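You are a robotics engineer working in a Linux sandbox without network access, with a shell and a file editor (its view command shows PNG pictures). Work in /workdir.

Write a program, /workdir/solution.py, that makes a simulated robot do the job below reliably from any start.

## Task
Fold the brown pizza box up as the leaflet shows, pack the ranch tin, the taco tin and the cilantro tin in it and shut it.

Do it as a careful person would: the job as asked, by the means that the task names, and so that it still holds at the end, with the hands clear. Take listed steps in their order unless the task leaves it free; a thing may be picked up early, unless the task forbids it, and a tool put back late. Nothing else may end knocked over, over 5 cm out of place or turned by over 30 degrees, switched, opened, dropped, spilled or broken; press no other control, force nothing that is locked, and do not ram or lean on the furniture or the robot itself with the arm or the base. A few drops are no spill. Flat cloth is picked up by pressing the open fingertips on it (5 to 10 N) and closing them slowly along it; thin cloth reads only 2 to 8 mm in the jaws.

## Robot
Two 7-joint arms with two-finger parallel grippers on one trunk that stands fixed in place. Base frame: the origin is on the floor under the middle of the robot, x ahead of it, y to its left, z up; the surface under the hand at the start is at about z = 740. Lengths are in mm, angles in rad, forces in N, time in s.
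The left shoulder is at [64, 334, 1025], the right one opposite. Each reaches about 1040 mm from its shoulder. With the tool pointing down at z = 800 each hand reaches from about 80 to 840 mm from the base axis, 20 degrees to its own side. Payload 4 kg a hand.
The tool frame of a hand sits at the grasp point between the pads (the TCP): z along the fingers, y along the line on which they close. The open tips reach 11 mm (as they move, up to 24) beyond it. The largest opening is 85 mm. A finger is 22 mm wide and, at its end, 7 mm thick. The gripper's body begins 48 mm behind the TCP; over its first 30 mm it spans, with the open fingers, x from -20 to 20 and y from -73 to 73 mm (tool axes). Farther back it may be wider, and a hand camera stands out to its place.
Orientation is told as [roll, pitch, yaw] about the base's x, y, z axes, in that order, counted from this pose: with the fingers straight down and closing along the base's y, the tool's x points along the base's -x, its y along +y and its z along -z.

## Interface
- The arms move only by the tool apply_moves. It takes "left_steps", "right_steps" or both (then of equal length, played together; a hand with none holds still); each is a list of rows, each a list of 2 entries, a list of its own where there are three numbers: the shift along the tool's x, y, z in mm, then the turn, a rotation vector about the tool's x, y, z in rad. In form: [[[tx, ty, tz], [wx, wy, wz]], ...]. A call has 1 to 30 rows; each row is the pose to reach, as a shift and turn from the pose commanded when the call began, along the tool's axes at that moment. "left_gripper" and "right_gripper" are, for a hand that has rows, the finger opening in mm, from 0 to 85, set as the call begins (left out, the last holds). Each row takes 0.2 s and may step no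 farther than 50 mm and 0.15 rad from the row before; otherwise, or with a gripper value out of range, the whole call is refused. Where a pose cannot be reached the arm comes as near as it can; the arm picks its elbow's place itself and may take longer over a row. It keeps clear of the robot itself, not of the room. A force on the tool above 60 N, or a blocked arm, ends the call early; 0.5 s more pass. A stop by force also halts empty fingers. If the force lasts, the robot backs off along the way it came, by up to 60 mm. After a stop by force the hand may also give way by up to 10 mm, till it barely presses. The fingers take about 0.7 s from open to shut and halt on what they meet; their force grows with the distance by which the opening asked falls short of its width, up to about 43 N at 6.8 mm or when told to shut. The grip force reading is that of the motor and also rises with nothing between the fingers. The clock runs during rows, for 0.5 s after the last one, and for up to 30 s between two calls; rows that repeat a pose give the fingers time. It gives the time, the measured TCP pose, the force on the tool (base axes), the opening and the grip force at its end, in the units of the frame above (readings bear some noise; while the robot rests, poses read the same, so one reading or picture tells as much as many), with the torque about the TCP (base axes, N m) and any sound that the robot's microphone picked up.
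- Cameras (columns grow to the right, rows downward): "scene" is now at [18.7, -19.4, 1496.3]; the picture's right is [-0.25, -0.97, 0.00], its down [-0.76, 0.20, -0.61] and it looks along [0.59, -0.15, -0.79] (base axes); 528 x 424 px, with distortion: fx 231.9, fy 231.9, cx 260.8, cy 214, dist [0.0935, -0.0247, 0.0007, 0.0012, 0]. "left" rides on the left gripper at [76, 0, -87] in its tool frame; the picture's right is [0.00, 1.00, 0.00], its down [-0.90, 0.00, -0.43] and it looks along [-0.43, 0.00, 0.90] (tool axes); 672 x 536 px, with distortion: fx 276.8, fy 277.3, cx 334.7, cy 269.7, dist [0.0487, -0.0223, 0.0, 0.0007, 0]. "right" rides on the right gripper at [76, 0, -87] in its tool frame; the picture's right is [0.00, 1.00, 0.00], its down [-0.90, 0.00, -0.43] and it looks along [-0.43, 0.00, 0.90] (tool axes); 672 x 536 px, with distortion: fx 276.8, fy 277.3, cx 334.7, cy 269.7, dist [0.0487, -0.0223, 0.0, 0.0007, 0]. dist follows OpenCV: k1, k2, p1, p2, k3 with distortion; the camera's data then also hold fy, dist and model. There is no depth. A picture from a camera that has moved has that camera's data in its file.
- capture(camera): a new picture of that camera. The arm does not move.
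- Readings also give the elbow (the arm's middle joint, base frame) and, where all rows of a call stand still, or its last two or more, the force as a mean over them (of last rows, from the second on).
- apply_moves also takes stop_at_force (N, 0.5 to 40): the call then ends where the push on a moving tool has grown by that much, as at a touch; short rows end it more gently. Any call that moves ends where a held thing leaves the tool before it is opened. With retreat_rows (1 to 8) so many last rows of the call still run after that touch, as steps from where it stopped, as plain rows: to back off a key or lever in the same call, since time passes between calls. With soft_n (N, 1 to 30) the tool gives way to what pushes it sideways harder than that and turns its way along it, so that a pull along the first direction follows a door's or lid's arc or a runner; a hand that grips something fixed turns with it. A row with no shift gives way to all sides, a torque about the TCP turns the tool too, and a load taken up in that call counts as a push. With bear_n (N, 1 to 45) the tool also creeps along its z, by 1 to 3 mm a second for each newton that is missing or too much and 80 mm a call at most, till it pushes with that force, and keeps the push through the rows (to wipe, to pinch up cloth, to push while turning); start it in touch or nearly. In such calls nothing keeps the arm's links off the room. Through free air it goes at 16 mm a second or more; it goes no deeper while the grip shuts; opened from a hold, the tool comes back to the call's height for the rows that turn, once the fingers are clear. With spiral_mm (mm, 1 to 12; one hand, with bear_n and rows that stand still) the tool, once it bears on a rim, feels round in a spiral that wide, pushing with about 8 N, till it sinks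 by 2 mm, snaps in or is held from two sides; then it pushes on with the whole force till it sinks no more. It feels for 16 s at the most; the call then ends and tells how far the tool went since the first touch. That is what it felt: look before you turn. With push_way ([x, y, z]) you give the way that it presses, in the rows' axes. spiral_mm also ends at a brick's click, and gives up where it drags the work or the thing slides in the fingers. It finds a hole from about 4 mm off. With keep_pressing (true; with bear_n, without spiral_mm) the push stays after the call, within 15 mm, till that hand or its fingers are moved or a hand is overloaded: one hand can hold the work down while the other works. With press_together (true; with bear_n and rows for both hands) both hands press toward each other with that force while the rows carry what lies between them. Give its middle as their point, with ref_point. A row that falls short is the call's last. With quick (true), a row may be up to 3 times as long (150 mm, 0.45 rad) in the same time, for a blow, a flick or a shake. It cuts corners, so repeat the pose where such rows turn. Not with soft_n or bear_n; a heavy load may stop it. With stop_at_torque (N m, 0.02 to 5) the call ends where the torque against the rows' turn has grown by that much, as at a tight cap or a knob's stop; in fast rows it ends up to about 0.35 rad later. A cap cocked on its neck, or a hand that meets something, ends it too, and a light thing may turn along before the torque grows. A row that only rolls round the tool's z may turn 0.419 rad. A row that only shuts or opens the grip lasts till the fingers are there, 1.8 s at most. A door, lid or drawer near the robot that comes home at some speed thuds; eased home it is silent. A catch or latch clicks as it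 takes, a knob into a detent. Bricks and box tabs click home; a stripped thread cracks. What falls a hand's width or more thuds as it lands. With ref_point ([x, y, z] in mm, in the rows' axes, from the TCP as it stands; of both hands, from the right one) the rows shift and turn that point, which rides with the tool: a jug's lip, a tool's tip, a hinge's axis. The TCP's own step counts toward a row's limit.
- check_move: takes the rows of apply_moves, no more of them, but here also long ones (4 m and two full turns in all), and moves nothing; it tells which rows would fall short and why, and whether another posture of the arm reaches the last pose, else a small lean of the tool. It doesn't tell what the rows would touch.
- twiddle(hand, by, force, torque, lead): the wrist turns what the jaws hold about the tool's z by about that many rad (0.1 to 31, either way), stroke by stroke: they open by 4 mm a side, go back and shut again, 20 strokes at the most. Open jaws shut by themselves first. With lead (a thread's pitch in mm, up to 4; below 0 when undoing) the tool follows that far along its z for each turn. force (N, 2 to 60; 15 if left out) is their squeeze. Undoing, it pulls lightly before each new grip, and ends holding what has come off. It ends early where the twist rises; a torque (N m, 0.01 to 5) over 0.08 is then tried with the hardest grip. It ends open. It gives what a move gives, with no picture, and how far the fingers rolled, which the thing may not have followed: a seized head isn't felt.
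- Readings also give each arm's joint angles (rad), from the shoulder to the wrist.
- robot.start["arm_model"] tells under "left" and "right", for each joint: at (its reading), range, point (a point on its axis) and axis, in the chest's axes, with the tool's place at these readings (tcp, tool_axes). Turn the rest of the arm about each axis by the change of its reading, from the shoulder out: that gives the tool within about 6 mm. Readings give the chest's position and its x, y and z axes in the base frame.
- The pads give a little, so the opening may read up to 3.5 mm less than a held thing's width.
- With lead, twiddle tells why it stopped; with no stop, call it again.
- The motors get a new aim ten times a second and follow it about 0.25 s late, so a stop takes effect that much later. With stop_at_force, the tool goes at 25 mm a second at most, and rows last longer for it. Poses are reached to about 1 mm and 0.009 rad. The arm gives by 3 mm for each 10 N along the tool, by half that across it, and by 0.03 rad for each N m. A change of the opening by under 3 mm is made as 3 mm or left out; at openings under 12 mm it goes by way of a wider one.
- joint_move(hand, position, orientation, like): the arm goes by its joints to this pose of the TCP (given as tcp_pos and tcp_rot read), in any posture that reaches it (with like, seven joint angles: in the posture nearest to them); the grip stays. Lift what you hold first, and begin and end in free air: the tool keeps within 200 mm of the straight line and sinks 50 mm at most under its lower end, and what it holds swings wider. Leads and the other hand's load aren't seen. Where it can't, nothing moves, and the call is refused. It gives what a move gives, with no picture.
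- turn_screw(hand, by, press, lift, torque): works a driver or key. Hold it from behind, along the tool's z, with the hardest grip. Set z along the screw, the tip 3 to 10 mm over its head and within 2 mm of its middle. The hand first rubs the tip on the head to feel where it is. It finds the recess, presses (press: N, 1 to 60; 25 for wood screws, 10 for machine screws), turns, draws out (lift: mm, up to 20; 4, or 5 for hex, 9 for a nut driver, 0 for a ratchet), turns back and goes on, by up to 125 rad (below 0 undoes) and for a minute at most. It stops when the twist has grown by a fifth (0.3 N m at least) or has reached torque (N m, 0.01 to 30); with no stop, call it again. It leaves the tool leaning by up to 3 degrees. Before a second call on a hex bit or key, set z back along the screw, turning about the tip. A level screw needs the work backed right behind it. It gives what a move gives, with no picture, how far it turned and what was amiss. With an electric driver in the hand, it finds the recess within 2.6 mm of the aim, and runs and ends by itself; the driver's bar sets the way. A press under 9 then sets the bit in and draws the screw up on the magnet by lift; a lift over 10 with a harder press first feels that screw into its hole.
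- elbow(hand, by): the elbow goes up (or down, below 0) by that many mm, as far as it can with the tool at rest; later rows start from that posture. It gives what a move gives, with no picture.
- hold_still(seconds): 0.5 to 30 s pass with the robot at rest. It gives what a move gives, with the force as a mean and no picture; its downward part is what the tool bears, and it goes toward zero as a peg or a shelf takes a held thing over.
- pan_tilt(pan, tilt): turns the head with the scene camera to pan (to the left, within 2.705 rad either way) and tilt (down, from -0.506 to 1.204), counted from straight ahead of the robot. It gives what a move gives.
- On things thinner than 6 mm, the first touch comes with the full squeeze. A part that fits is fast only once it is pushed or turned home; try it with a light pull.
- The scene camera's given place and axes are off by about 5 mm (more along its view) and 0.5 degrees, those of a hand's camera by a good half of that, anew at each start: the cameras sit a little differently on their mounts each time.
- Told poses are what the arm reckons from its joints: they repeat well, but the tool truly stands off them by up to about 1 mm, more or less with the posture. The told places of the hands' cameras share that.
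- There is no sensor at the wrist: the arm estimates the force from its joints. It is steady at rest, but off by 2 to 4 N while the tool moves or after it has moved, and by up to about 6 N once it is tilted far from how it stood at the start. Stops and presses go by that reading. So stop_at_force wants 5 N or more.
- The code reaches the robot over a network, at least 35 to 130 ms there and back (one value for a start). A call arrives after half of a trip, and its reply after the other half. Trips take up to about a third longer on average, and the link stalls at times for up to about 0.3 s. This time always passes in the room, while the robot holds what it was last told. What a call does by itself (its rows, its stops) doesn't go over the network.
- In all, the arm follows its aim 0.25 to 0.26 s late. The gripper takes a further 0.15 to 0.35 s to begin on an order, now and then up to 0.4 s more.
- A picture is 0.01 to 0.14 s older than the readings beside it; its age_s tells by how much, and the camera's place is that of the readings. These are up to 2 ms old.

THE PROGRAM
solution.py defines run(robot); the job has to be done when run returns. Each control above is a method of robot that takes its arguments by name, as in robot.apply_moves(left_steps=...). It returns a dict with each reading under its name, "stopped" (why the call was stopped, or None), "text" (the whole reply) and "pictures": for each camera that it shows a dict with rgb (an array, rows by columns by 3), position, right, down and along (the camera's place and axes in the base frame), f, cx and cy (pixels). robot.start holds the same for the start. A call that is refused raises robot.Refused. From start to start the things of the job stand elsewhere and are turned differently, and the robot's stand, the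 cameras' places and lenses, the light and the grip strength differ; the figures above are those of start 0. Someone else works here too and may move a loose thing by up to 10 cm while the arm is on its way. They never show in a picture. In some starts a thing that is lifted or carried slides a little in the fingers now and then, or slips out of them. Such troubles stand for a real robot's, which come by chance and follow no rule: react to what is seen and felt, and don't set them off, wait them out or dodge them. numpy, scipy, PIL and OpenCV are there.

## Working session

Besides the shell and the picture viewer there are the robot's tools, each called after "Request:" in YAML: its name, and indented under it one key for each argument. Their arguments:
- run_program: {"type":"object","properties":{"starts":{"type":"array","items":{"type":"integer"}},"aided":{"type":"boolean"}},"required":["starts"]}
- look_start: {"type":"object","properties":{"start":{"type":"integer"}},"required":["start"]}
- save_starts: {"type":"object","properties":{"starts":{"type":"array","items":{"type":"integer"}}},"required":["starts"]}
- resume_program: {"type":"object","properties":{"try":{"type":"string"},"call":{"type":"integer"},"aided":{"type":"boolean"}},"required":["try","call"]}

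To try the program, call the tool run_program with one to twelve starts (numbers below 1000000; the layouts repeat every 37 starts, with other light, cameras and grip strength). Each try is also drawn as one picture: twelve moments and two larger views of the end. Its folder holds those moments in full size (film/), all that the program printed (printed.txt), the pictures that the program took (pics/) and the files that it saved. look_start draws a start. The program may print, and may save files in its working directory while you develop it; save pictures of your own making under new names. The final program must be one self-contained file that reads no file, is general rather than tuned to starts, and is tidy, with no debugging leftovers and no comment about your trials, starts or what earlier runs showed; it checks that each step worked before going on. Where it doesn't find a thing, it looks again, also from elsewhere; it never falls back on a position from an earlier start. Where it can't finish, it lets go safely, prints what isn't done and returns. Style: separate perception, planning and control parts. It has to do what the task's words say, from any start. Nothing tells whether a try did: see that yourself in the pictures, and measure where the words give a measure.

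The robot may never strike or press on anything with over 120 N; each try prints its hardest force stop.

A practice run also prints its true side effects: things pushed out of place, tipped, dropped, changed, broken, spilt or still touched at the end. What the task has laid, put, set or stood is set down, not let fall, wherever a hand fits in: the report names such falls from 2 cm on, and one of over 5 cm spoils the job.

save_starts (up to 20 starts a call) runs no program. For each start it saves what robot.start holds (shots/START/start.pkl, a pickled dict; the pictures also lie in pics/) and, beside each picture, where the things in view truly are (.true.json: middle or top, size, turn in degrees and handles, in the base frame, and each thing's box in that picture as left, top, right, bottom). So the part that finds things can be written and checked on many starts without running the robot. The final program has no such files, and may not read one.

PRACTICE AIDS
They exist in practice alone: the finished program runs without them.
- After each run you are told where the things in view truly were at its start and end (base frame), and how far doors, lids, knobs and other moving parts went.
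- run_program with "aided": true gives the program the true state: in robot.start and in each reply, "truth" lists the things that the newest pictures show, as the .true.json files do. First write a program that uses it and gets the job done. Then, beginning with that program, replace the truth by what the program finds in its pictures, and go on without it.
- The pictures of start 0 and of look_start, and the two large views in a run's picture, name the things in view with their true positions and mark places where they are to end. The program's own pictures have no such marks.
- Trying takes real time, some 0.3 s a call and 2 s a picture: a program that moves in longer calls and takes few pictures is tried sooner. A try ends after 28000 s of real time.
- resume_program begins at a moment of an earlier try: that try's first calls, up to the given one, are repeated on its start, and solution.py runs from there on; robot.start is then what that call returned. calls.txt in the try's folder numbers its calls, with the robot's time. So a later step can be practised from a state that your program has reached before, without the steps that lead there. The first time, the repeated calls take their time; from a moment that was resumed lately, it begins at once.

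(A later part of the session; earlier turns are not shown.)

```bash
cd /workdir; ls; wc -l src/*; cat src/10_geometry.py src/20_model.py
```

```text
L
L2
S
S2
__pycache__
build
dev
mk
pics
runs
shots
solution.py
src
start0
v
   79 src/10_geometry.py
   81 src/20_model.py
  267 src/30_perception.py
   41 src/32_folds.py
  104 src/34_table.py
  298 src/40_planning.py
  283 src/50_control.py
  527 src/60_job.py
 1680 total
"""Fold a pizza box from its flat blank, pack three seasoning tins in it and shut it.

Parts: geometry, the model of the box, perception, planning, control, and the job.
Lengths are in mm and forces in N; angles are in degrees unless said otherwise.
"""
import re
from collections import namedtuple
from functools import partial

import cv2
import numpy as np
from scipy.ndimage import gaussian_filter1d
from scipy.spatial.transform import Rotation

# ======================================================================================
# Geometry
# ======================================================================================

DEG = np.pi / 180
EX, EY, UP = np.eye(3)
TABLE_Z = 740.0
POINTING_DOWN = np.diag([-1.0, 1.0, -1.0])

Pose = namedtuple("Pose", "p R")


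class Trouble(Exception):
    """A step could not be done."""


def vec(*values):
    return np.array(values, float)


def unit(v):
    return v / (np.linalg.norm(v, axis=-1, keepdims=True) + 1e-12)


def turn(axis, angle):
    return Rotation.from_rotvec(np.asarray(axis) * angle * DEG).as_matrix()


def tool_axes(spin, lean=0.0):
    """A tool pointing down, spun about the vertical, with its top then leant toward -y."""
    return turn(EX, lean) @ turn(UP, spin) @ POINTING_DOWN


class Frame:
    """A frame that stands on the table top."""

    def __init__(self, x, y, yaw):
        self.x, self.y, self.yaw = float(x), float(y), float(yaw)
        self.origin = vec(x, y, TABLE_Z)
        self.R = turn(UP, yaw)

    def world(self, points):
        return np.asarray(points, float) @ self.R.T + self.origin

    def local(self, points):
        return (np.asarray(points, float) - self.origin) @ self.R

    def changed(self, dx, dy, dyaw=0.0):
        return Frame(self.x + dx, self.y + dy, self.yaw + dyaw)

    def apart(self, other):
        """About how far the box's panels lie apart in the two frames."""
        return np.hypot(self.x - other.x, self.y - other.y) + 200 * DEG * abs(self.yaw - other.yaw)

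    def toward(self, other, share):
        return self.changed(*(share * vec(other.x - self.x, other.y - self.y, other.yaw - self.yaw)))

    def path_to(self, other, step):
        count = int(self.apart(other) / step) + 1
        return [self.toward(other, k / count) for k in range(1, count + 1)]


TABLE = Frame(0, 0, 0)


# ======================================================================================
# The box
#
# Box frame: the origin is under the middle of the bottom, y runs toward the lid and x away
# from the robot. The sign sx picks the far (+1) or the near (-1) one of two like panels.
# ======================================================================================

CARD = 3.0
SIDE_X, SIDE_LENGTH = 91.4, 49.6
WALL_Y, WALL_HEIGHT = 86.6, 49.0
FRONT_LENGTH = 104.1
LID_X, LID_LENGTH = 87.0, 162.8
WING_LENGTH, FLAP_LENGTH = 41.0, 40.2
FLAP_Y = WALL_Y + WALL_HEIGHT + LID_LENGTH
RIM_Y, RIM_Z = -83.2, 52.0
TIN_RADIUS, TIN_HEIGHT, BOARD_HEIGHT = 26.0, 20.0, 8.0

# The outline is given as the blank lies flat, from one end of the hinge round to the other;
# "out" points from the hinge across the panel and "cuts" numbers the outline's free edges.
Panel = namedtuple("Panel", "parent out outline cuts")


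def paired(name, sx):
    return ("far " if sx > 0 else "near ") + name


def pair(name):
    return [paired(name, 1), paired(name, -1)]


def make_panels():
    def across(half):
        return half + [(-x, y) for x, y in half[::-1]]

    panels = {
        "bottom": Panel(None, EY, across([(91.4, -86.6), (91.4, 86.6)]), ()),
        "front wall": Panel("bottom", -EY, across([(91.4, -86.6), (91.4, -135.6)]), (0, 2)),
        "wall top": Panel("front wall", -EY, across([(88.5, -135.6), (88.5, -142.3)]), ()),
        "inner wall": Panel("wall top", -EY, across([(88.5, -142.3), (85.5, -190.7)]), (0, 1, 2)),
        "back wall": Panel("bottom", EY, across([(91.4, 86.6), (91.4, 135.7)]), (0, 2)),
        "lid": Panel("back wall", EY, across([(87, 135.7), (87, 298.5)]), ()),
        "flap": Panel("lid", EY, across([(81, 298.5), (70, 338.7)]), (0, 1, 2)),
    }
    for sx in (1, -1):
        side = paired("side", sx)
        for name, parent, out, outline, cuts in (
            ("side", "bottom", sx * EX, [(91.4, -83.2), (141, -83.2), (141, 83.2), (91.4, 83.2)], (1,)),
            ("front ear", side, -EY,
             [(94.5, -83.2), (94.5, -143.5), (129.5, -143.5), (139.5, -122), (139.5, -83.2)], (1, 2, 3)),
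            ("back ear", side, EY,
             [(94.5, 83.2), (94.5, 139), (129.5, 139), (139.5, 119), (139.5, 83.2)], (1, 2, 3)),
            ("wing", "lid", sx * EX,
             [(87, 140), (104, 153), (128, 186), (128, 275), (87, 291)], (1, 2, 3)),
        ):
            panels[paired(name, sx)] = Panel(parent, out, [(sx * x, y) for x, y in outline], cuts)
    return panels


PANELS = make_panels()


def panel_placements(angles):
    """For each panel the (R, t) that takes its flat points to the box frame at these fold angles."""
    placed = {"bottom": (np.eye(3), np.zeros(3))}
    for name, panel in PANELS.items():
        if panel.parent:
            R, t = placed[panel.parent]
            hinge = vec(*panel.outline[0], CARD / 2)
            fold = turn(np.cross(panel.out, UP), angles.get(name, 0.0))
            placed[name] = (R @ fold, t + R @ (hinge - fold @ hinge))
    return placed


def lies_flat(name, angles):
    return name is None or (abs(angles.get(name, 0.0)) < 8 and lies_flat(PANELS[name].parent, angles))


def hangs_from(name, root):
    return name is not None and (name == root or hangs_from(PANELS[name].parent, root))
```

```bash
cd /workdir; cat src/40_planning.py src/50_control.py
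```

```text
# ======================================================================================
# Planning
#
# A path is a list of ways. A way tells, in some frame, where the fingertips are to be, the
# tool's axes, and the force that the work puts on them there, which the arm must allow for.
# The point meant lies "corner" mm along the tool's x from the middle of the fingertips.
# ======================================================================================

Way = namedtuple("Way", "tip R force corner gap", defaults=((0, 0, 0), 0.0, 0.0))

HALF_WIDTH, HALF_THICKNESS = 11.0, 5.0
# Each hand leans away from the other, with its camera on the outer side.
LEANING = {"left": tool_axes(270, -15), "right": tool_axes(90, 15)}
ACROSS_FRONT = tool_axes(180)
ROLL_GAP = 44
TIN_PLACES = [(-44, -18), (0, 34), (44, -18)]
TIN_WIDTH, TIN_OPENING = 2 * TIN_RADIUS, 68


def tip_reach(gap):
    """How far beyond the TCP the fingertips stand at this opening."""
    return np.sqrt(57.5 ** 2 - (gap / 2 - 5.6) ** 2) - 33.1


def leaning(hand, x, y, z, force=(0, 0, 0)):
    return Way((x, y, z), LEANING[hand], force, HALF_WIDTH)


def plan_work_frames(blank, edge, clear_to, tins):
    """Where to fold the tray and where to fold the lid.

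    The arms work best about 500 mm from the robot, but the bottom must stay on the table, the far
    side must keep off what stands behind the blank, and the front wall off the board.
    """
    nearest = (blank.x - 130 if edge is None else edge) + 80
    x = min(max(500, nearest), max(blank.x - 20, clear_to - 180))
    y = max(-30, max((foot[1] + 315 for foot in tins), default=blank.y + 30))
    return Frame(x, y, 0), Frame(x, max(-75, y - 100), 0)


def plan_drag(blank, goal):
    """The frames for the fingertips to follow, and where the blank should end: it lags behind them."""
    apart = blank.apart(goal)
    stroke = apart + min(0.5 * apart + 10, 40)
    return (blank.path_to(blank.toward(goal, stroke / apart), 25),
            blank.toward(goal, (0.66 * stroke - 8) / apart))


class Crease(namedtuple("Crease", "hinge inward length R half corner rise radius pushes")):
    """A panel that lies flat, with the way the closed fingers stand at its free edge.

    They push on that edge and go up by "rise" on an arc, so that friction takes it along;
    the panel then stays up far enough for them to get under it and sweep it over.
    """

    def way(self, tip, force=(0, 0, 0)):
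        return Way(tip, self.R, force, self.corner)

    def edge(self, outside=0.0, height=0.0):
        return self.hinge - self.inward * (self.length + self.half + outside) + height * UP

    def moved(self, shift):
        return self._replace(hinge=self.hinge + shift)

    def approach(self):
        return [self.way(self.edge(7, 75)), self.way(self.edge(7, 15)), self.way(self.edge(7, 3)),
                self.way(self.edge(7), 3 * UP), self.way(self.edge(1), 3 * UP - 2 * self.inward),
                self.way(self.edge(), 3 * UP - 6 * self.inward)]

    def arc(self, height):
        return height * UP + self.inward * (self.radius - np.sqrt(self.radius ** 2 - max(0, height - 3) ** 2))

    def let_go(self):
        return [self.way(self.edge(10, 0.6 * self.rise)), self.way(self.edge(11, 10))]

    def sweep(self, angle, push):
        """The fingers behind the panel at this angle, pushing it on."""
        sin, cos = np.sin(angle * DEG), np.cos(angle * DEG)
        along, normal = UP * sin - self.inward * cos, self.inward * sin + UP * cos
        on_hinge = self.hinge + (UP - normal) * CARD / 2 - self.inward * self.half
        if angle > 90:
            return self.way(on_hinge + along * (self.length - np.interp(angle, [90, 135, 175], [14, 11, 8])),
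                            -push * normal)
        tip = on_hinge + along * self.length - 14 * UP
        tip[2] = max(tip[2], CARD / 2)
        return self.way(tip, -push * (self.inward * (1 + cos) + 0.3 * cos * UP))

    def sweep_over(self, end):
        angles = [a for a in (23, 29, 36, 44, 53, 64, 77, 90, 102, 114, 126, 138, 150, 162) if a < end - 4]
        entry = [self.sweep(14, -2), self.sweep(16, 0), self.sweep(17, 2.5), self.sweep(18, 5)]
        return entry + [self.sweep(a, 5) for a in angles + [end]]

    def sweep_back(self, end):
        ways = [self.sweep(a, 0) for a in (155, 135, 115, 98, 80, 64) if a < end - 5]
        return ways + [self.way(ways[-1].tip + 65 * UP)]

    def angle_at(self, tip):
        """The panel's angle, from where the fingers stand on it past the upright."""
        return 177.5 - np.arctan2(tip[2] - CARD / 2, (tip - self.hinge) @ self.inward + self.half) / DEG


def side_crease(sx):
    return Crease(vec(sx * SIDE_X, -20, 0), -sx * EX, SIDE_LENGTH, LEANING["right"],
                  HALF_THICKNESS, HALF_WIDTH, 31, SIDE_LENGTH, (17, 19.5, 22))


def wing_crease(sx):
    return Crease(vec(sx * LID_X, 240, 0), -sx * EX, WING_LENGTH, LEANING["left"],
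                  HALF_THICKNESS, HALF_WIDTH, 26, WING_LENGTH, (16, 18.5, 21))


FRONT_CREASE = Crease(vec(0, -WALL_Y, 0), EY, FRONT_LENGTH, ACROSS_FRONT,
                      HALF_THICKNESS, 0, 47, 66, (13,))
FLAP_CREASE = Crease(vec(0, FLAP_Y, 0), -EY, FLAP_LENGTH, tool_axes(270, 2),
                     HALF_WIDTH, 0, 26, FLAP_LENGTH, (16, 18.5, 21))


def ear_paths(hand, sx, sy):
    """Round an ear from the outside until it lies along its side, and the way back."""
    def path(*points):
        return [Way((sx * x, sy * y, z), LEANING[hand]) for x, y, z in points]

    out = 122 if sy < 0 else 117
    there = path((145, 92, 85), (145, 92, 22), (135, 108, 22), (118, out, 22), (95, out, 22), (70, 108, 22),
                 (57, 86, 22), (60, 62, 22), (72, 48, 22), *[(80, 45, 22)] * 10)
    back = path((70, 50, 22), (58, 66, 22), (56, 88, 22), (62, 108, 22), (66, 118, 22), (66, 118, 85))
    return there, back


def straighten_path(sx):
    """Push a side upright from the outside."""
    return [leaning("right", sx * x, -30, z) for x, z in
            ((135, 95), (135, 32), (110, 32), (97, 32), (97, 32), (115, 32), (125, 40), (125, 95))]


def front_sweep_path():
    """Raise the front wall and the inner wall as one, by the edge."""
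    lean = 12
    R, normal, down = tool_axes(180, lean), turn(EX, lean) @ EY, turn(EX, lean) @ -UP

    def way(angle, push):
        edge = vec(0, -WALL_Y, 0) + turn(EX, -angle) @ vec(0, 1 - FRONT_LENGTH, 0)
        under = np.interp(angle, [16, 48, 88], [17, 29, 23])
        under = min(under, (edge[2] - HALF_THICKNESS * normal[2] - 3.5) / -down[2])
        return Way(edge - normal * (HALF_THICKNESS - push) + down * under, R)

    there = ((7, -12), (7, -3), (9, 1), (12, 3), (16, 4), (20, 5), (25, 6), (31, 7), (37, 7), (44, 6), (53, 5),
             (64, 4), (77, 2), (88, 1), (88, 1), (88, 1))
    return [way(*step) for step in there] + [astride_front(y, 80, 0) for y in (-103, -112)]


def astride_front(inner_y, z, gap, force=(0, 0, 0), lean=0.0):
    """The open fingers at the front wall, told by the one that is, or will be, inside the box."""
    R = tool_axes(180, lean)
    return Way(vec(0, inner_y, z) - turn(EX, lean) @ EY * gap / 2, R, force, 0, gap)


def roll_stages():
    """Openings and paths that roll the inner wall over the ears and down into the tray."""
    over = ((-99, 84), (-86, 88), (-72, 85), (-60, 76), (-51, 66), (-46, 55), (-45, 45), (-46, 36), (-48, 29))
    return [(ROLL_GAP, [astride_front(y, z, ROLL_GAP) for y, z in (*[(-112, 80)] * 5, *over)]),
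            (34, [astride_front(-56, 20, 34)] * 4),
            (27, [astride_front(-62, z, 27) for z in (14, 8, 5, 5)])]


def on_rim(lean, press=20.0, height=0.0):
    """The right fingertips on the top of the front wall, and a little over its inner edge."""
    return Way((0, RIM_Y - 0.8, RIM_Z + height), tool_axes(90, lean), (0, -min(5, press / 4), press))


def pinching_front(tilt=0.0, press=0.0):
    """The right fingers shut on the front wall, with the box tipped up on its front edge."""
    way, pivot, R = astride_front(-78.2, 9, 10, (0, 0, press)), vec(0, -WALL_Y - CARD / 2, 0), turn(EX, tilt)
    return way._replace(tip=pivot + R @ (way.tip - pivot), R=R @ way.R)


def lid_plane(angle, slack):
    """The lid's hinge, length axis and inner normal when it has swung up by this angle in all."""
    wall = min(angle - min(angle, slack), 90)
    hinge = vec(0, WALL_Y, CARD / 2) + turn(EX, wall) @ EY * WALL_HEIGHT
    return hinge, turn(EX, angle) @ EY, turn(EX, angle) @ UP


def under_lid(angle, length, push=2.0):
    """The left fingers behind a lid of this length, lifting it: first by its edge, then by its face.

    They slide up along the edge as they go, which spares the lid's own crease.
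    """
    R = tool_axes(270, -30)
    hinge, along, normal = lid_plane(angle, min(18, angle / 2))
    down, face = R[:, 2], -R[:, 0]
    if normal @ down >= 0:
        on_face = hinge + (length - np.interp(angle, [60, 90], [25, 38])) * along
        return Way(on_face - normal * (CARD / 2 - push) - HALF_WIDTH * face, R)
    edge = hinge + length * along - normal * CARD / 2
    under = min(np.interp(angle, [18, 55], [50, 25]), (edge[2] - HALF_WIDTH * face[2] - 8) / -down[2])
    return Way(edge - face * (HALF_WIDTH - push) + down * under, R)


def behind_lid(height):
    """The left fingers clear of the lid's end, and upright enough to spare what stands beside the table."""
    return Way((0, FLAP_Y + FLAP_LENGTH + 22, height), tool_axes(270, -5))


def over_lid(y):
    return Way((0, y, 215), tool_axes(270, -5))


def lay_back_path():
    """Down with the raised lid onto the table."""
    R, hinge = tool_axes(270, -5), vec(0, WALL_Y, CARD)
    arc = [Way(hinge + turn(EX, angle) @ EY * 195, R, corner=HALF_WIDTH) for angle in (56, 46, 36, 26, 17, 9, 3)]
    return arc + [Way(hinge + 195 * EY, R, 5 * UP, HALF_WIDTH)]


def on_lid(angle, push=2.0):
    """The left fingertips on the middle of the lid's outside, shutting it."""
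    R = tool_axes(270, -30)
    hinge, along, normal = lid_plane(angle, 10)
    face = -R[:, 0]
    tip = hinge + 85 * along - normal * (CARD / 2 - push) - HALF_WIDTH * face
    if angle > 150:
        tip -= normal * 2 * HALF_WIDTH * abs(normal @ face)
    return Way(tip, R)


def tin_tool(heading, tilt):
    """A tool that points along this heading and down, with the line of the fingers level."""
    return turn(UP, heading) @ turn(EY, -tilt) @ POINTING_DOWN


def about_tin(foot, R, tilt):
    """The fingers about a tin that they grip at this tilt, their lower corner just off its base."""
    height = 2.5 + HALF_WIDTH * np.sin(tilt * DEG)
    beyond = (TIN_HEIGHT / 2 - height) / np.cos(tilt * DEG)
    return Way(foot + TIN_HEIGHT / 2 * UP + beyond * R[:, 2], R, gap=TIN_WIDTH)


def holding_tin(tilt, x, y, height):
    """A tin that was gripped at this tilt, held with the tool more upright, to stay clear of the rim."""
    lean = max(min(tilt, 15), tilt - 12)
    return about_tin(vec(x, y, height + TIN_RADIUS * np.sin((tilt - lean) * DEG)), tin_tool(0, lean), tilt)


def plan_tin_lift(foot, box):
    """How high a tin is to be lifted from here: over the other tins, and over the rim if that is near."""
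    near_box = np.abs(box.local(TABLE.world(foot))[:2]).max() < 150
    return RIM_Z + 15 - foot[2] if near_box else TIN_HEIGHT + 12


def hand_blocks(gap):
    """Blocks that enclose a hand, by their lower and upper corners in tool axes from the fingertips."""
    blocks = ((-11, 11, gap / 2 + 7, 0, 20), (-12, 12, gap / 2 + 16, 20, 45), (-20, 20, 73, 45, 100),
              (-48, 48, 48, 100, 335), (20, 100, 35, 80, 125))
    return (np.array([(x, -y, -back) for x, _, y, _, back in blocks]),
            np.array([(x, y, -front) for _, x, y, front, _ in blocks]))


def crowding(way, obstacles, margin=5.0):
    """How far the worst of these points reaches into the room that the hand needs."""
    lower, upper = hand_blocks(TIN_OPENING)
    points = ((obstacles - way.tip) @ way.R)[:, None]
    return max(0.0, margin + np.minimum(points - lower, upper - points).min(2).max())


def tin_obstacles(foot, others, wall_y, box):
    """Points on the other tins, on the tray's rim, and on the wall that may stand beyond the tins."""
    around, along = np.linspace(0, 2 * np.pi, 24), np.linspace(-1, 1, 25)
    ring = np.c_[TIN_RADIUS * np.cos(around), TIN_RADIUS * np.sin(around), np.full(24, TIN_HEIGHT)]
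    rim = [(x, y, RIM_Z) for t in along for side in (1, -1) for x, y in ((side * 90, t * 85), (t * 90, side * 79))]
    wall = [(foot[0] + 200 * t, wall_y, z) for t in along for z in range(20, 340, 20)]
    return np.vstack([*[other + ring for other in others], TABLE.local(box.world(rim)), wall])


def plan_tin_grip(foot, obstacles, shoulder):
    """The heading and tilt to take a tin with: within reach, clear of all else, and leaning off the wall."""
    def cost(grip):
        way = about_tin(foot, tin_tool(*grip), grip[1])
        reach = np.linalg.norm(TABLE.world(way.tip) + 60 * UP - 335 * way.R[:, 2] - shoulder)
        return grip[1] + abs(grip[0] + 60) / 10 + 2 * max(0, reach - 700) + 4 * crowding(way, obstacles)

    return min(((heading, tilt) for heading in range(-150, 21, 10) for tilt in range(10, 39, 4)), key=cost)


def lies_packed(place):
    """Whether a tin at this place of the box frame leaves room for the wings, the flap and the back wall."""
    return abs(place[0]) < 53 and -40 < place[1] < 47


def plan_tin_place(wanted, taken):
    """The place nearest to the wanted one that leaves room for the fingers beside the tins that are in."""
    def cost(place):
        near = [max(0, 2 * TIN_RADIUS + 12 - np.hypot(place[0] - x, max(0, abs(place[1] - y) - 6))) for x, y in taken]
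        return np.hypot(*(place - vec(*wanted))) + 20 * sum(near)

    return min((vec(x, y) for x in range(-44, 45, 4) for y in range(-22, 39, 4)), key=cost)


# ======================================================================================
# Control
# ======================================================================================

JOINT_STIFFNESS = 1e3 * vec(880, 500, 750, 1500, 290, 290, 290)
SPIN_FROM = {"left": -35.0, "right": 30.0}
MOST_ROWS, ROW_TURN = 30, 0.12


class Chain:
    """An arm's kinematics."""

    def __init__(self, start, hand):
        model = start["arm_model"][hand]
        chest, axes = np.array(start["chest position"]), np.array(start["chest axes"])
        self.at, self.axes = np.array(model["at"]), unit(np.array(model["axis"]) @ axes)
        self.points, self.tcp = chest + np.array(model["point"]) @ axes, chest + np.array(model["tcp"]) @ axes
        self.R = Rotation.from_matrix((np.array(model["tool_axes"]) @ axes).T).as_matrix()
        self.shoulder = self.points[1]

    def forward(self, q):
        """The tool's pose, and its Jacobian as shifts and turns for each joint."""
        R, t, points, axes = np.eye(3), np.zeros(3), [], []
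        turns = Rotation.from_rotvec(self.axes * (q - self.at)[:, None]).as_matrix()
        for axis, point, joint in zip(self.axes, self.points, turns):
            points.append(R @ point + t)
            axes.append(R @ axis)
            R, t = R @ joint, t + R @ (point - joint @ point)
        tcp = R @ self.tcp + t
        return Pose(tcp, R @ self.R), np.cross(axes, tcp - np.array(points)).T, np.array(axes).T

    def posture(self, pose):
        """Joint angles for a pose, with the elbow up."""
        q, free = vec(0.4, 0.7, 0, 1.3, 0, 1.1, 0), [0, 1, 3, 4, 5, 6]
        now, _, turns = self.forward(q)
        q[6] = Rotation.from_matrix(pose.R @ now.R.T).as_rotvec() @ turns[:, 6]
        for _ in range(40):
            now, shifts, turns = self.forward(q)
            error = np.r_[(pose.p - now.p) / 300, Rotation.from_matrix(pose.R @ now.R.T).as_rotvec()]
            if np.linalg.norm(error) < 1e-3:
                break
            J = np.vstack([shifts / 300, turns])[:, free]
            step = J.T @ np.linalg.solve(J @ J.T + 1e-3 * np.eye(6), error)
            q[free] += step * min(1, 0.4 / np.abs(step).max())
        q[6] = (q[6] + np.pi) % (2 * np.pi) - np.pi
        return q

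    def compliance(self, pose):
        """The matrix that takes a force on the tool to how far it gives."""
        shifts = self.forward(self.posture(pose))[1]
        return shifts / JOINT_STIFFNESS @ shifts.T


class Rig:
    """The robot, with its latest readings."""

    def __init__(self, robot):
        self.robot, self.reading, self.clicks = robot, robot.start, 0
        self.left, self.right = self.arms = Arm(self, "left"), Arm(self, "right")

    def call(self, control, **arguments):
        try:
            reply = getattr(self.robot, control)(**arguments)
        except self.robot.Refused as refusal:
            raise Trouble(f"{control} was refused ({refusal})")
        if control != "capture":
            self.reading = reply
            self.clicks += sum(line.count("click") for line in reply["text"].splitlines() if "heard" in line)
        return reply

    def wait(self, seconds):
        self.call("hold_still", seconds=seconds)

    def play(self, paths, grips=None, may_stop=False, **options):
        """Take the arms through lists of poses together; tell whether they got to the end."""
        while any(paths.values()):
            count = max(map(len, paths.values()))
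            paths = {arm: poses + poses[-1:] * (count - len(poses)) for arm, poses in paths.items()}
            count = min(count, MOST_ROWS)
            arguments = {f"{arm.name}_gripper": gap for arm, gap in (grips or {}).items() if gap is not None}
            arguments.update({f"{arm.name}_steps": arm.rows(poses[:count]) for arm, poses in paths.items()})
            stopped, grips = self.call("apply_moves", **arguments, **options)["stopped"], None
            if not stopped:
                for arm, poses in paths.items():
                    arm.aim, paths[arm] = poses[count - 1], poses[count:]
                continue
            row = re.search(r"row (\d+)", stopped)
            done = int(row[1]) - 1 if row else count - 1
            paths = {arm: paths[arm][done:] if arm in paths else [arm.aim] for arm in self.arms}
            for arm in self.arms:
                arm.aim = arm.unloaded()
            if may_stop:
                return False
            # Card that snaps away between the fingers counts as a lost load; that does no harm.
            if "left the tool" not in stopped:
                raise Trouble(f"the arm was stopped ({stopped})")
            paths = {arm: arm.through(poses, 30) for arm, poses in paths.items()}
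        return True


class Arm:
    """One arm. Its aim is the pose last commanded, from which the next rows are counted."""

    def __init__(self, rig, name):
        self.rig, self.name = rig, name
        self.chain = Chain(rig.reading, name)
        self.aim, self.mount = self.pose, np.zeros(6)

    def read(self, what):
        return np.array(self.rig.reading[f"{self.name}_{what}"], float)

    @property
    def pose(self):
        return Pose(self.read("tcp_pos"), Rotation.from_euler("xyz", self.read("tcp_rot")).as_matrix() @ POINTING_DOWN)

    @property
    def gap(self):
        return float(self.read("finger_gap"))

    def force(self, frame):
        return self.read("ft_force") @ frame.R

    def tip(self, frame, corner=0.0):
        p, R = self.pose
        return frame.local(p + R @ vec(corner, 0, tip_reach(self.gap)))

    def unloaded(self):
        """Where the tool would stand without the force that is on it."""
        pose = self.pose
        return Pose(pose.p - self.chain.compliance(pose) @ self.read("ft_force"), pose.R)

    def look(self):
        return Picture(self.rig.call("capture", camera=self.name)["pictures"][self.name], self.mount)

    def pose_for(self, frame, way):
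        R = frame.R @ way.R
        pose = Pose(frame.world(way.tip) - R @ vec(way.corner, 0, tip_reach(way.gap)), R)
        if np.any(way.force):
            pose = Pose(pose.p - self.chain.compliance(pose) @ frame.R @ way.force, R)
        return pose

    def rows(self, poses):
        p, R = self.aim
        return [[(R.T @ (pose.p - p)).tolist(), Rotation.from_matrix(R.T @ pose.R).as_rotvec().tolist()]
                for pose in poses]

    def tilt_and_spin(self, R):
        """A tool's turn as a tilt, and a spin within the range that the wrist can roll."""
        axis = np.cross(-UP, R[:, 2])
        tilt = unit(axis) * np.arctan2(np.linalg.norm(axis), -R[2, 2])
        level = Rotation.from_rotvec(-tilt).as_matrix() @ R @ POINTING_DOWN
        lowest = SPIN_FROM[self.name]
        return np.r_[tilt, ((np.arctan2(level[1, 0], level[0, 0]) / DEG - lowest) % 360 + lowest) * DEG]

    def through(self, poses, step):
        """The poses with others put between them, so that no row is too long."""
        rows, last = [], self.aim
        for pose in poses:
            a, b = self.tilt_and_spin(last.R), self.tilt_and_spin(pose.R)
            angle = np.linalg.norm(b[:3] - a[:3]) + abs(b[3] - a[3])
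            count = max(1, int(np.ceil(max(np.linalg.norm(pose.p - last.p) / step, angle / ROW_TURN) - 1e-6)))
            for share in np.arange(1, count + 1) / count:
                c = a + (b - a) * share
                rows.append(Pose(last.p + (pose.p - last.p) * share,
                                 Rotation.from_rotvec(c[:3]).as_matrix() @ tool_axes(c[3] / DEG)))
            last = pose
        return rows

    def move(self, *poses, grip=None, step=40, **options):
        return self.rig.play({self: self.through(poses, step)}, {self: grip}, **options)

    def follow(self, frame, *ways, **options):
        return self.move(*[self.pose_for(frame, way) for way in ways], **options)

    def travel(self, frame, *ways, grip=None):
        """Follow ways through free air, and keep the elbow up, away from the wall."""
        self.follow(frame, *ways, grip=grip, step=45)
        goal = self.aim
        if np.linalg.norm(self.pose.p - goal.p) > 2.5:
            self.aim = self.pose
            self.move(goal)
        if np.linalg.norm(self.pose.p - goal.p) > 12:
            self.aim = self.pose
            raise Trouble(f"the {self.name} arm fell short of its pose")
        if abs(self.read("joint angles")[2]) > 0.3:
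            self.rig.call("elbow", hand=self.name, by=80)

    def swing(self, frame, way):
        """Go to a way by the joints, into the elbow-up posture."""
        pose = self.pose_for(frame, way)
        stopped = self.rig.call("joint_move", hand=self.name, position=pose.p.tolist(),
                                orientation=Rotation.from_matrix(pose.R @ POINTING_DOWN).as_euler("xyz").tolist(),
                                like=self.chain.posture(pose).tolist())["stopped"]
        self.aim = self.pose if stopped else pose
        if stopped:
            raise Trouble(f"the arm was stopped ({stopped})")

    def grip(self, gap, rows=4):
        self.move(*[self.aim] * rows, grip=gap)

    def rise(self, height):
        """Go straight up till the fingertips are this high above the table."""
        by = height - self.tip(TABLE)[2]
        if by > 0:
            self.move(Pose(self.pose.p + min(by, 10) * UP, self.aim.R), Pose(self.pose.p + by * UP, self.aim.R))

    def touch_down(self, frame, way, force=7):
        """Go slowly to a way, or till the hand or its load meets something."""
        self.follow(frame, way, step=4, stop_at_force=force, may_stop=True)
        if np.linalg.norm(self.pose.p - self.pose_for(frame, way).p) > 2:
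            self.aim = Pose(self.pose.p, self.aim.R)

    def push_along(self, frame, shifts, direction, force):
        """Shift the tool while it keeps pushing along a direction; the aim is not known afterwards."""
        to_tool = self.aim.R.T @ frame.R
        steps = [[(to_tool @ shift).tolist(), [0, 0, 0]] for shift in shifts]
        self.rig.call("apply_moves", **{f"{self.name}_steps": steps}, bear_n=force,
                      push_way=(to_tool @ direction).tolist())
        self.aim = Pose(self.unloaded().p, self.aim.R)


class Holder:
    """A hand that pins the card to the table with its closed fingertips."""

    MOST_GIVE = 31.0

    def __init__(self, arm, frame, y, press, above=75):
        self.arm, self.frame, self.spot = arm, frame, vec(0, y, CARD - 0.5)
        give = arm.chain.compliance(arm.pose_for(frame, self.way()))
        self.force = UP * min(press, self.MOST_GIVE / np.linalg.norm(give[:, 2]))
        arm.follow(frame, *[self.way(height) for height in (above, 15, 4, 0)],
                   *[self.way(0, share * self.force) for share in (0.33, 0.66, 1)], grip=0)
        if arm.force(frame)[2] < 0.4 * self.force[2] or abs(arm.tip(frame, HALF_WIDTH)[2] - CARD) > 6:
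            raise Trouble("the holding hand did not come down on the card")
        self.force[:2] = np.clip(-1.1 * arm.force(frame)[:2], -7, 7)
        self.brace((0, 0, 0))

    def way(self, height=0.0, force=(0, 0, 0)):
        return leaning(self.arm.name, *(self.spot + height * UP), force)

    def brace(self, force):
        """Lean against a push that the other hand is about to give."""
        self.arm.follow(self.frame, self.way(0, self.force + force))
        self.braced_at = self.arm.tip(self.frame)

    def drift(self):
        return (self.arm.tip(self.frame) - self.braced_at) * (1, 1, 0)

    def release(self, height=85):
        self.spot = self.spot + self.drift()
        self.arm.follow(self.frame, self.way(0, self.force / 2), self.way(), self.way(10), self.way(height))


def raise_edge(arm, frame, crease, holder):
    """Bend a flat panel up by friction on its edge; give the crease as the fingers found it."""
    for push in crease.pushes:
        found = crease.moved(holder.drift())
        arm.follow(frame, *found.approach(), grip=0)
        give = frame.R.T @ arm.chain.compliance(arm.aim) @ frame.R @ crease.inward * (push - 6)
        give -= crease.inward * (give @ crease.inward)
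        arm.push_along(frame, [give * k for k in (0.3, 0.6, 0.8, 0.9, 1, 1, 1)], crease.inward, push)
        foot = arm.tip(frame, crease.corner)
        inside = (foot - found.edge()) @ crease.inward
        height, held = 0.0, abs(inside) < 12
        for _ in range(3):
            if not held or height > crease.rise - 2.5:
                break
            heights = [h for h in (2, 4, 6, 8, *range(11, 50, 3)) if height + 1 < h < crease.rise - 1]
            arm.push_along(frame, [crease.arc(h) - crease.arc(height) for h in heights + [crease.rise] * 2],
                           crease.inward, push)
            height = arm.tip(frame, crease.corner)[2] - foot[2]
            held = -arm.force(frame) @ crease.inward > 3.5
        p, R = arm.pose.p, arm.aim.R
        if held:
            found = found.moved(crease.inward * np.clip(inside - 1, -5, 5))
            arm.move(Pose(p - frame.R @ (5 * crease.inward + 4 * UP), R),
                     *[arm.pose_for(frame, way) for way in found.let_go()], step=12)
            arm.aim = Pose(arm.pose.p, R)
            return found
        arm.move(Pose(p + 15 * UP, R), Pose(p + 45 * UP, R))
        arm.aim = Pose(arm.pose.p, R)
    arm.follow(frame, *found.approach()[:2])
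    return found
```

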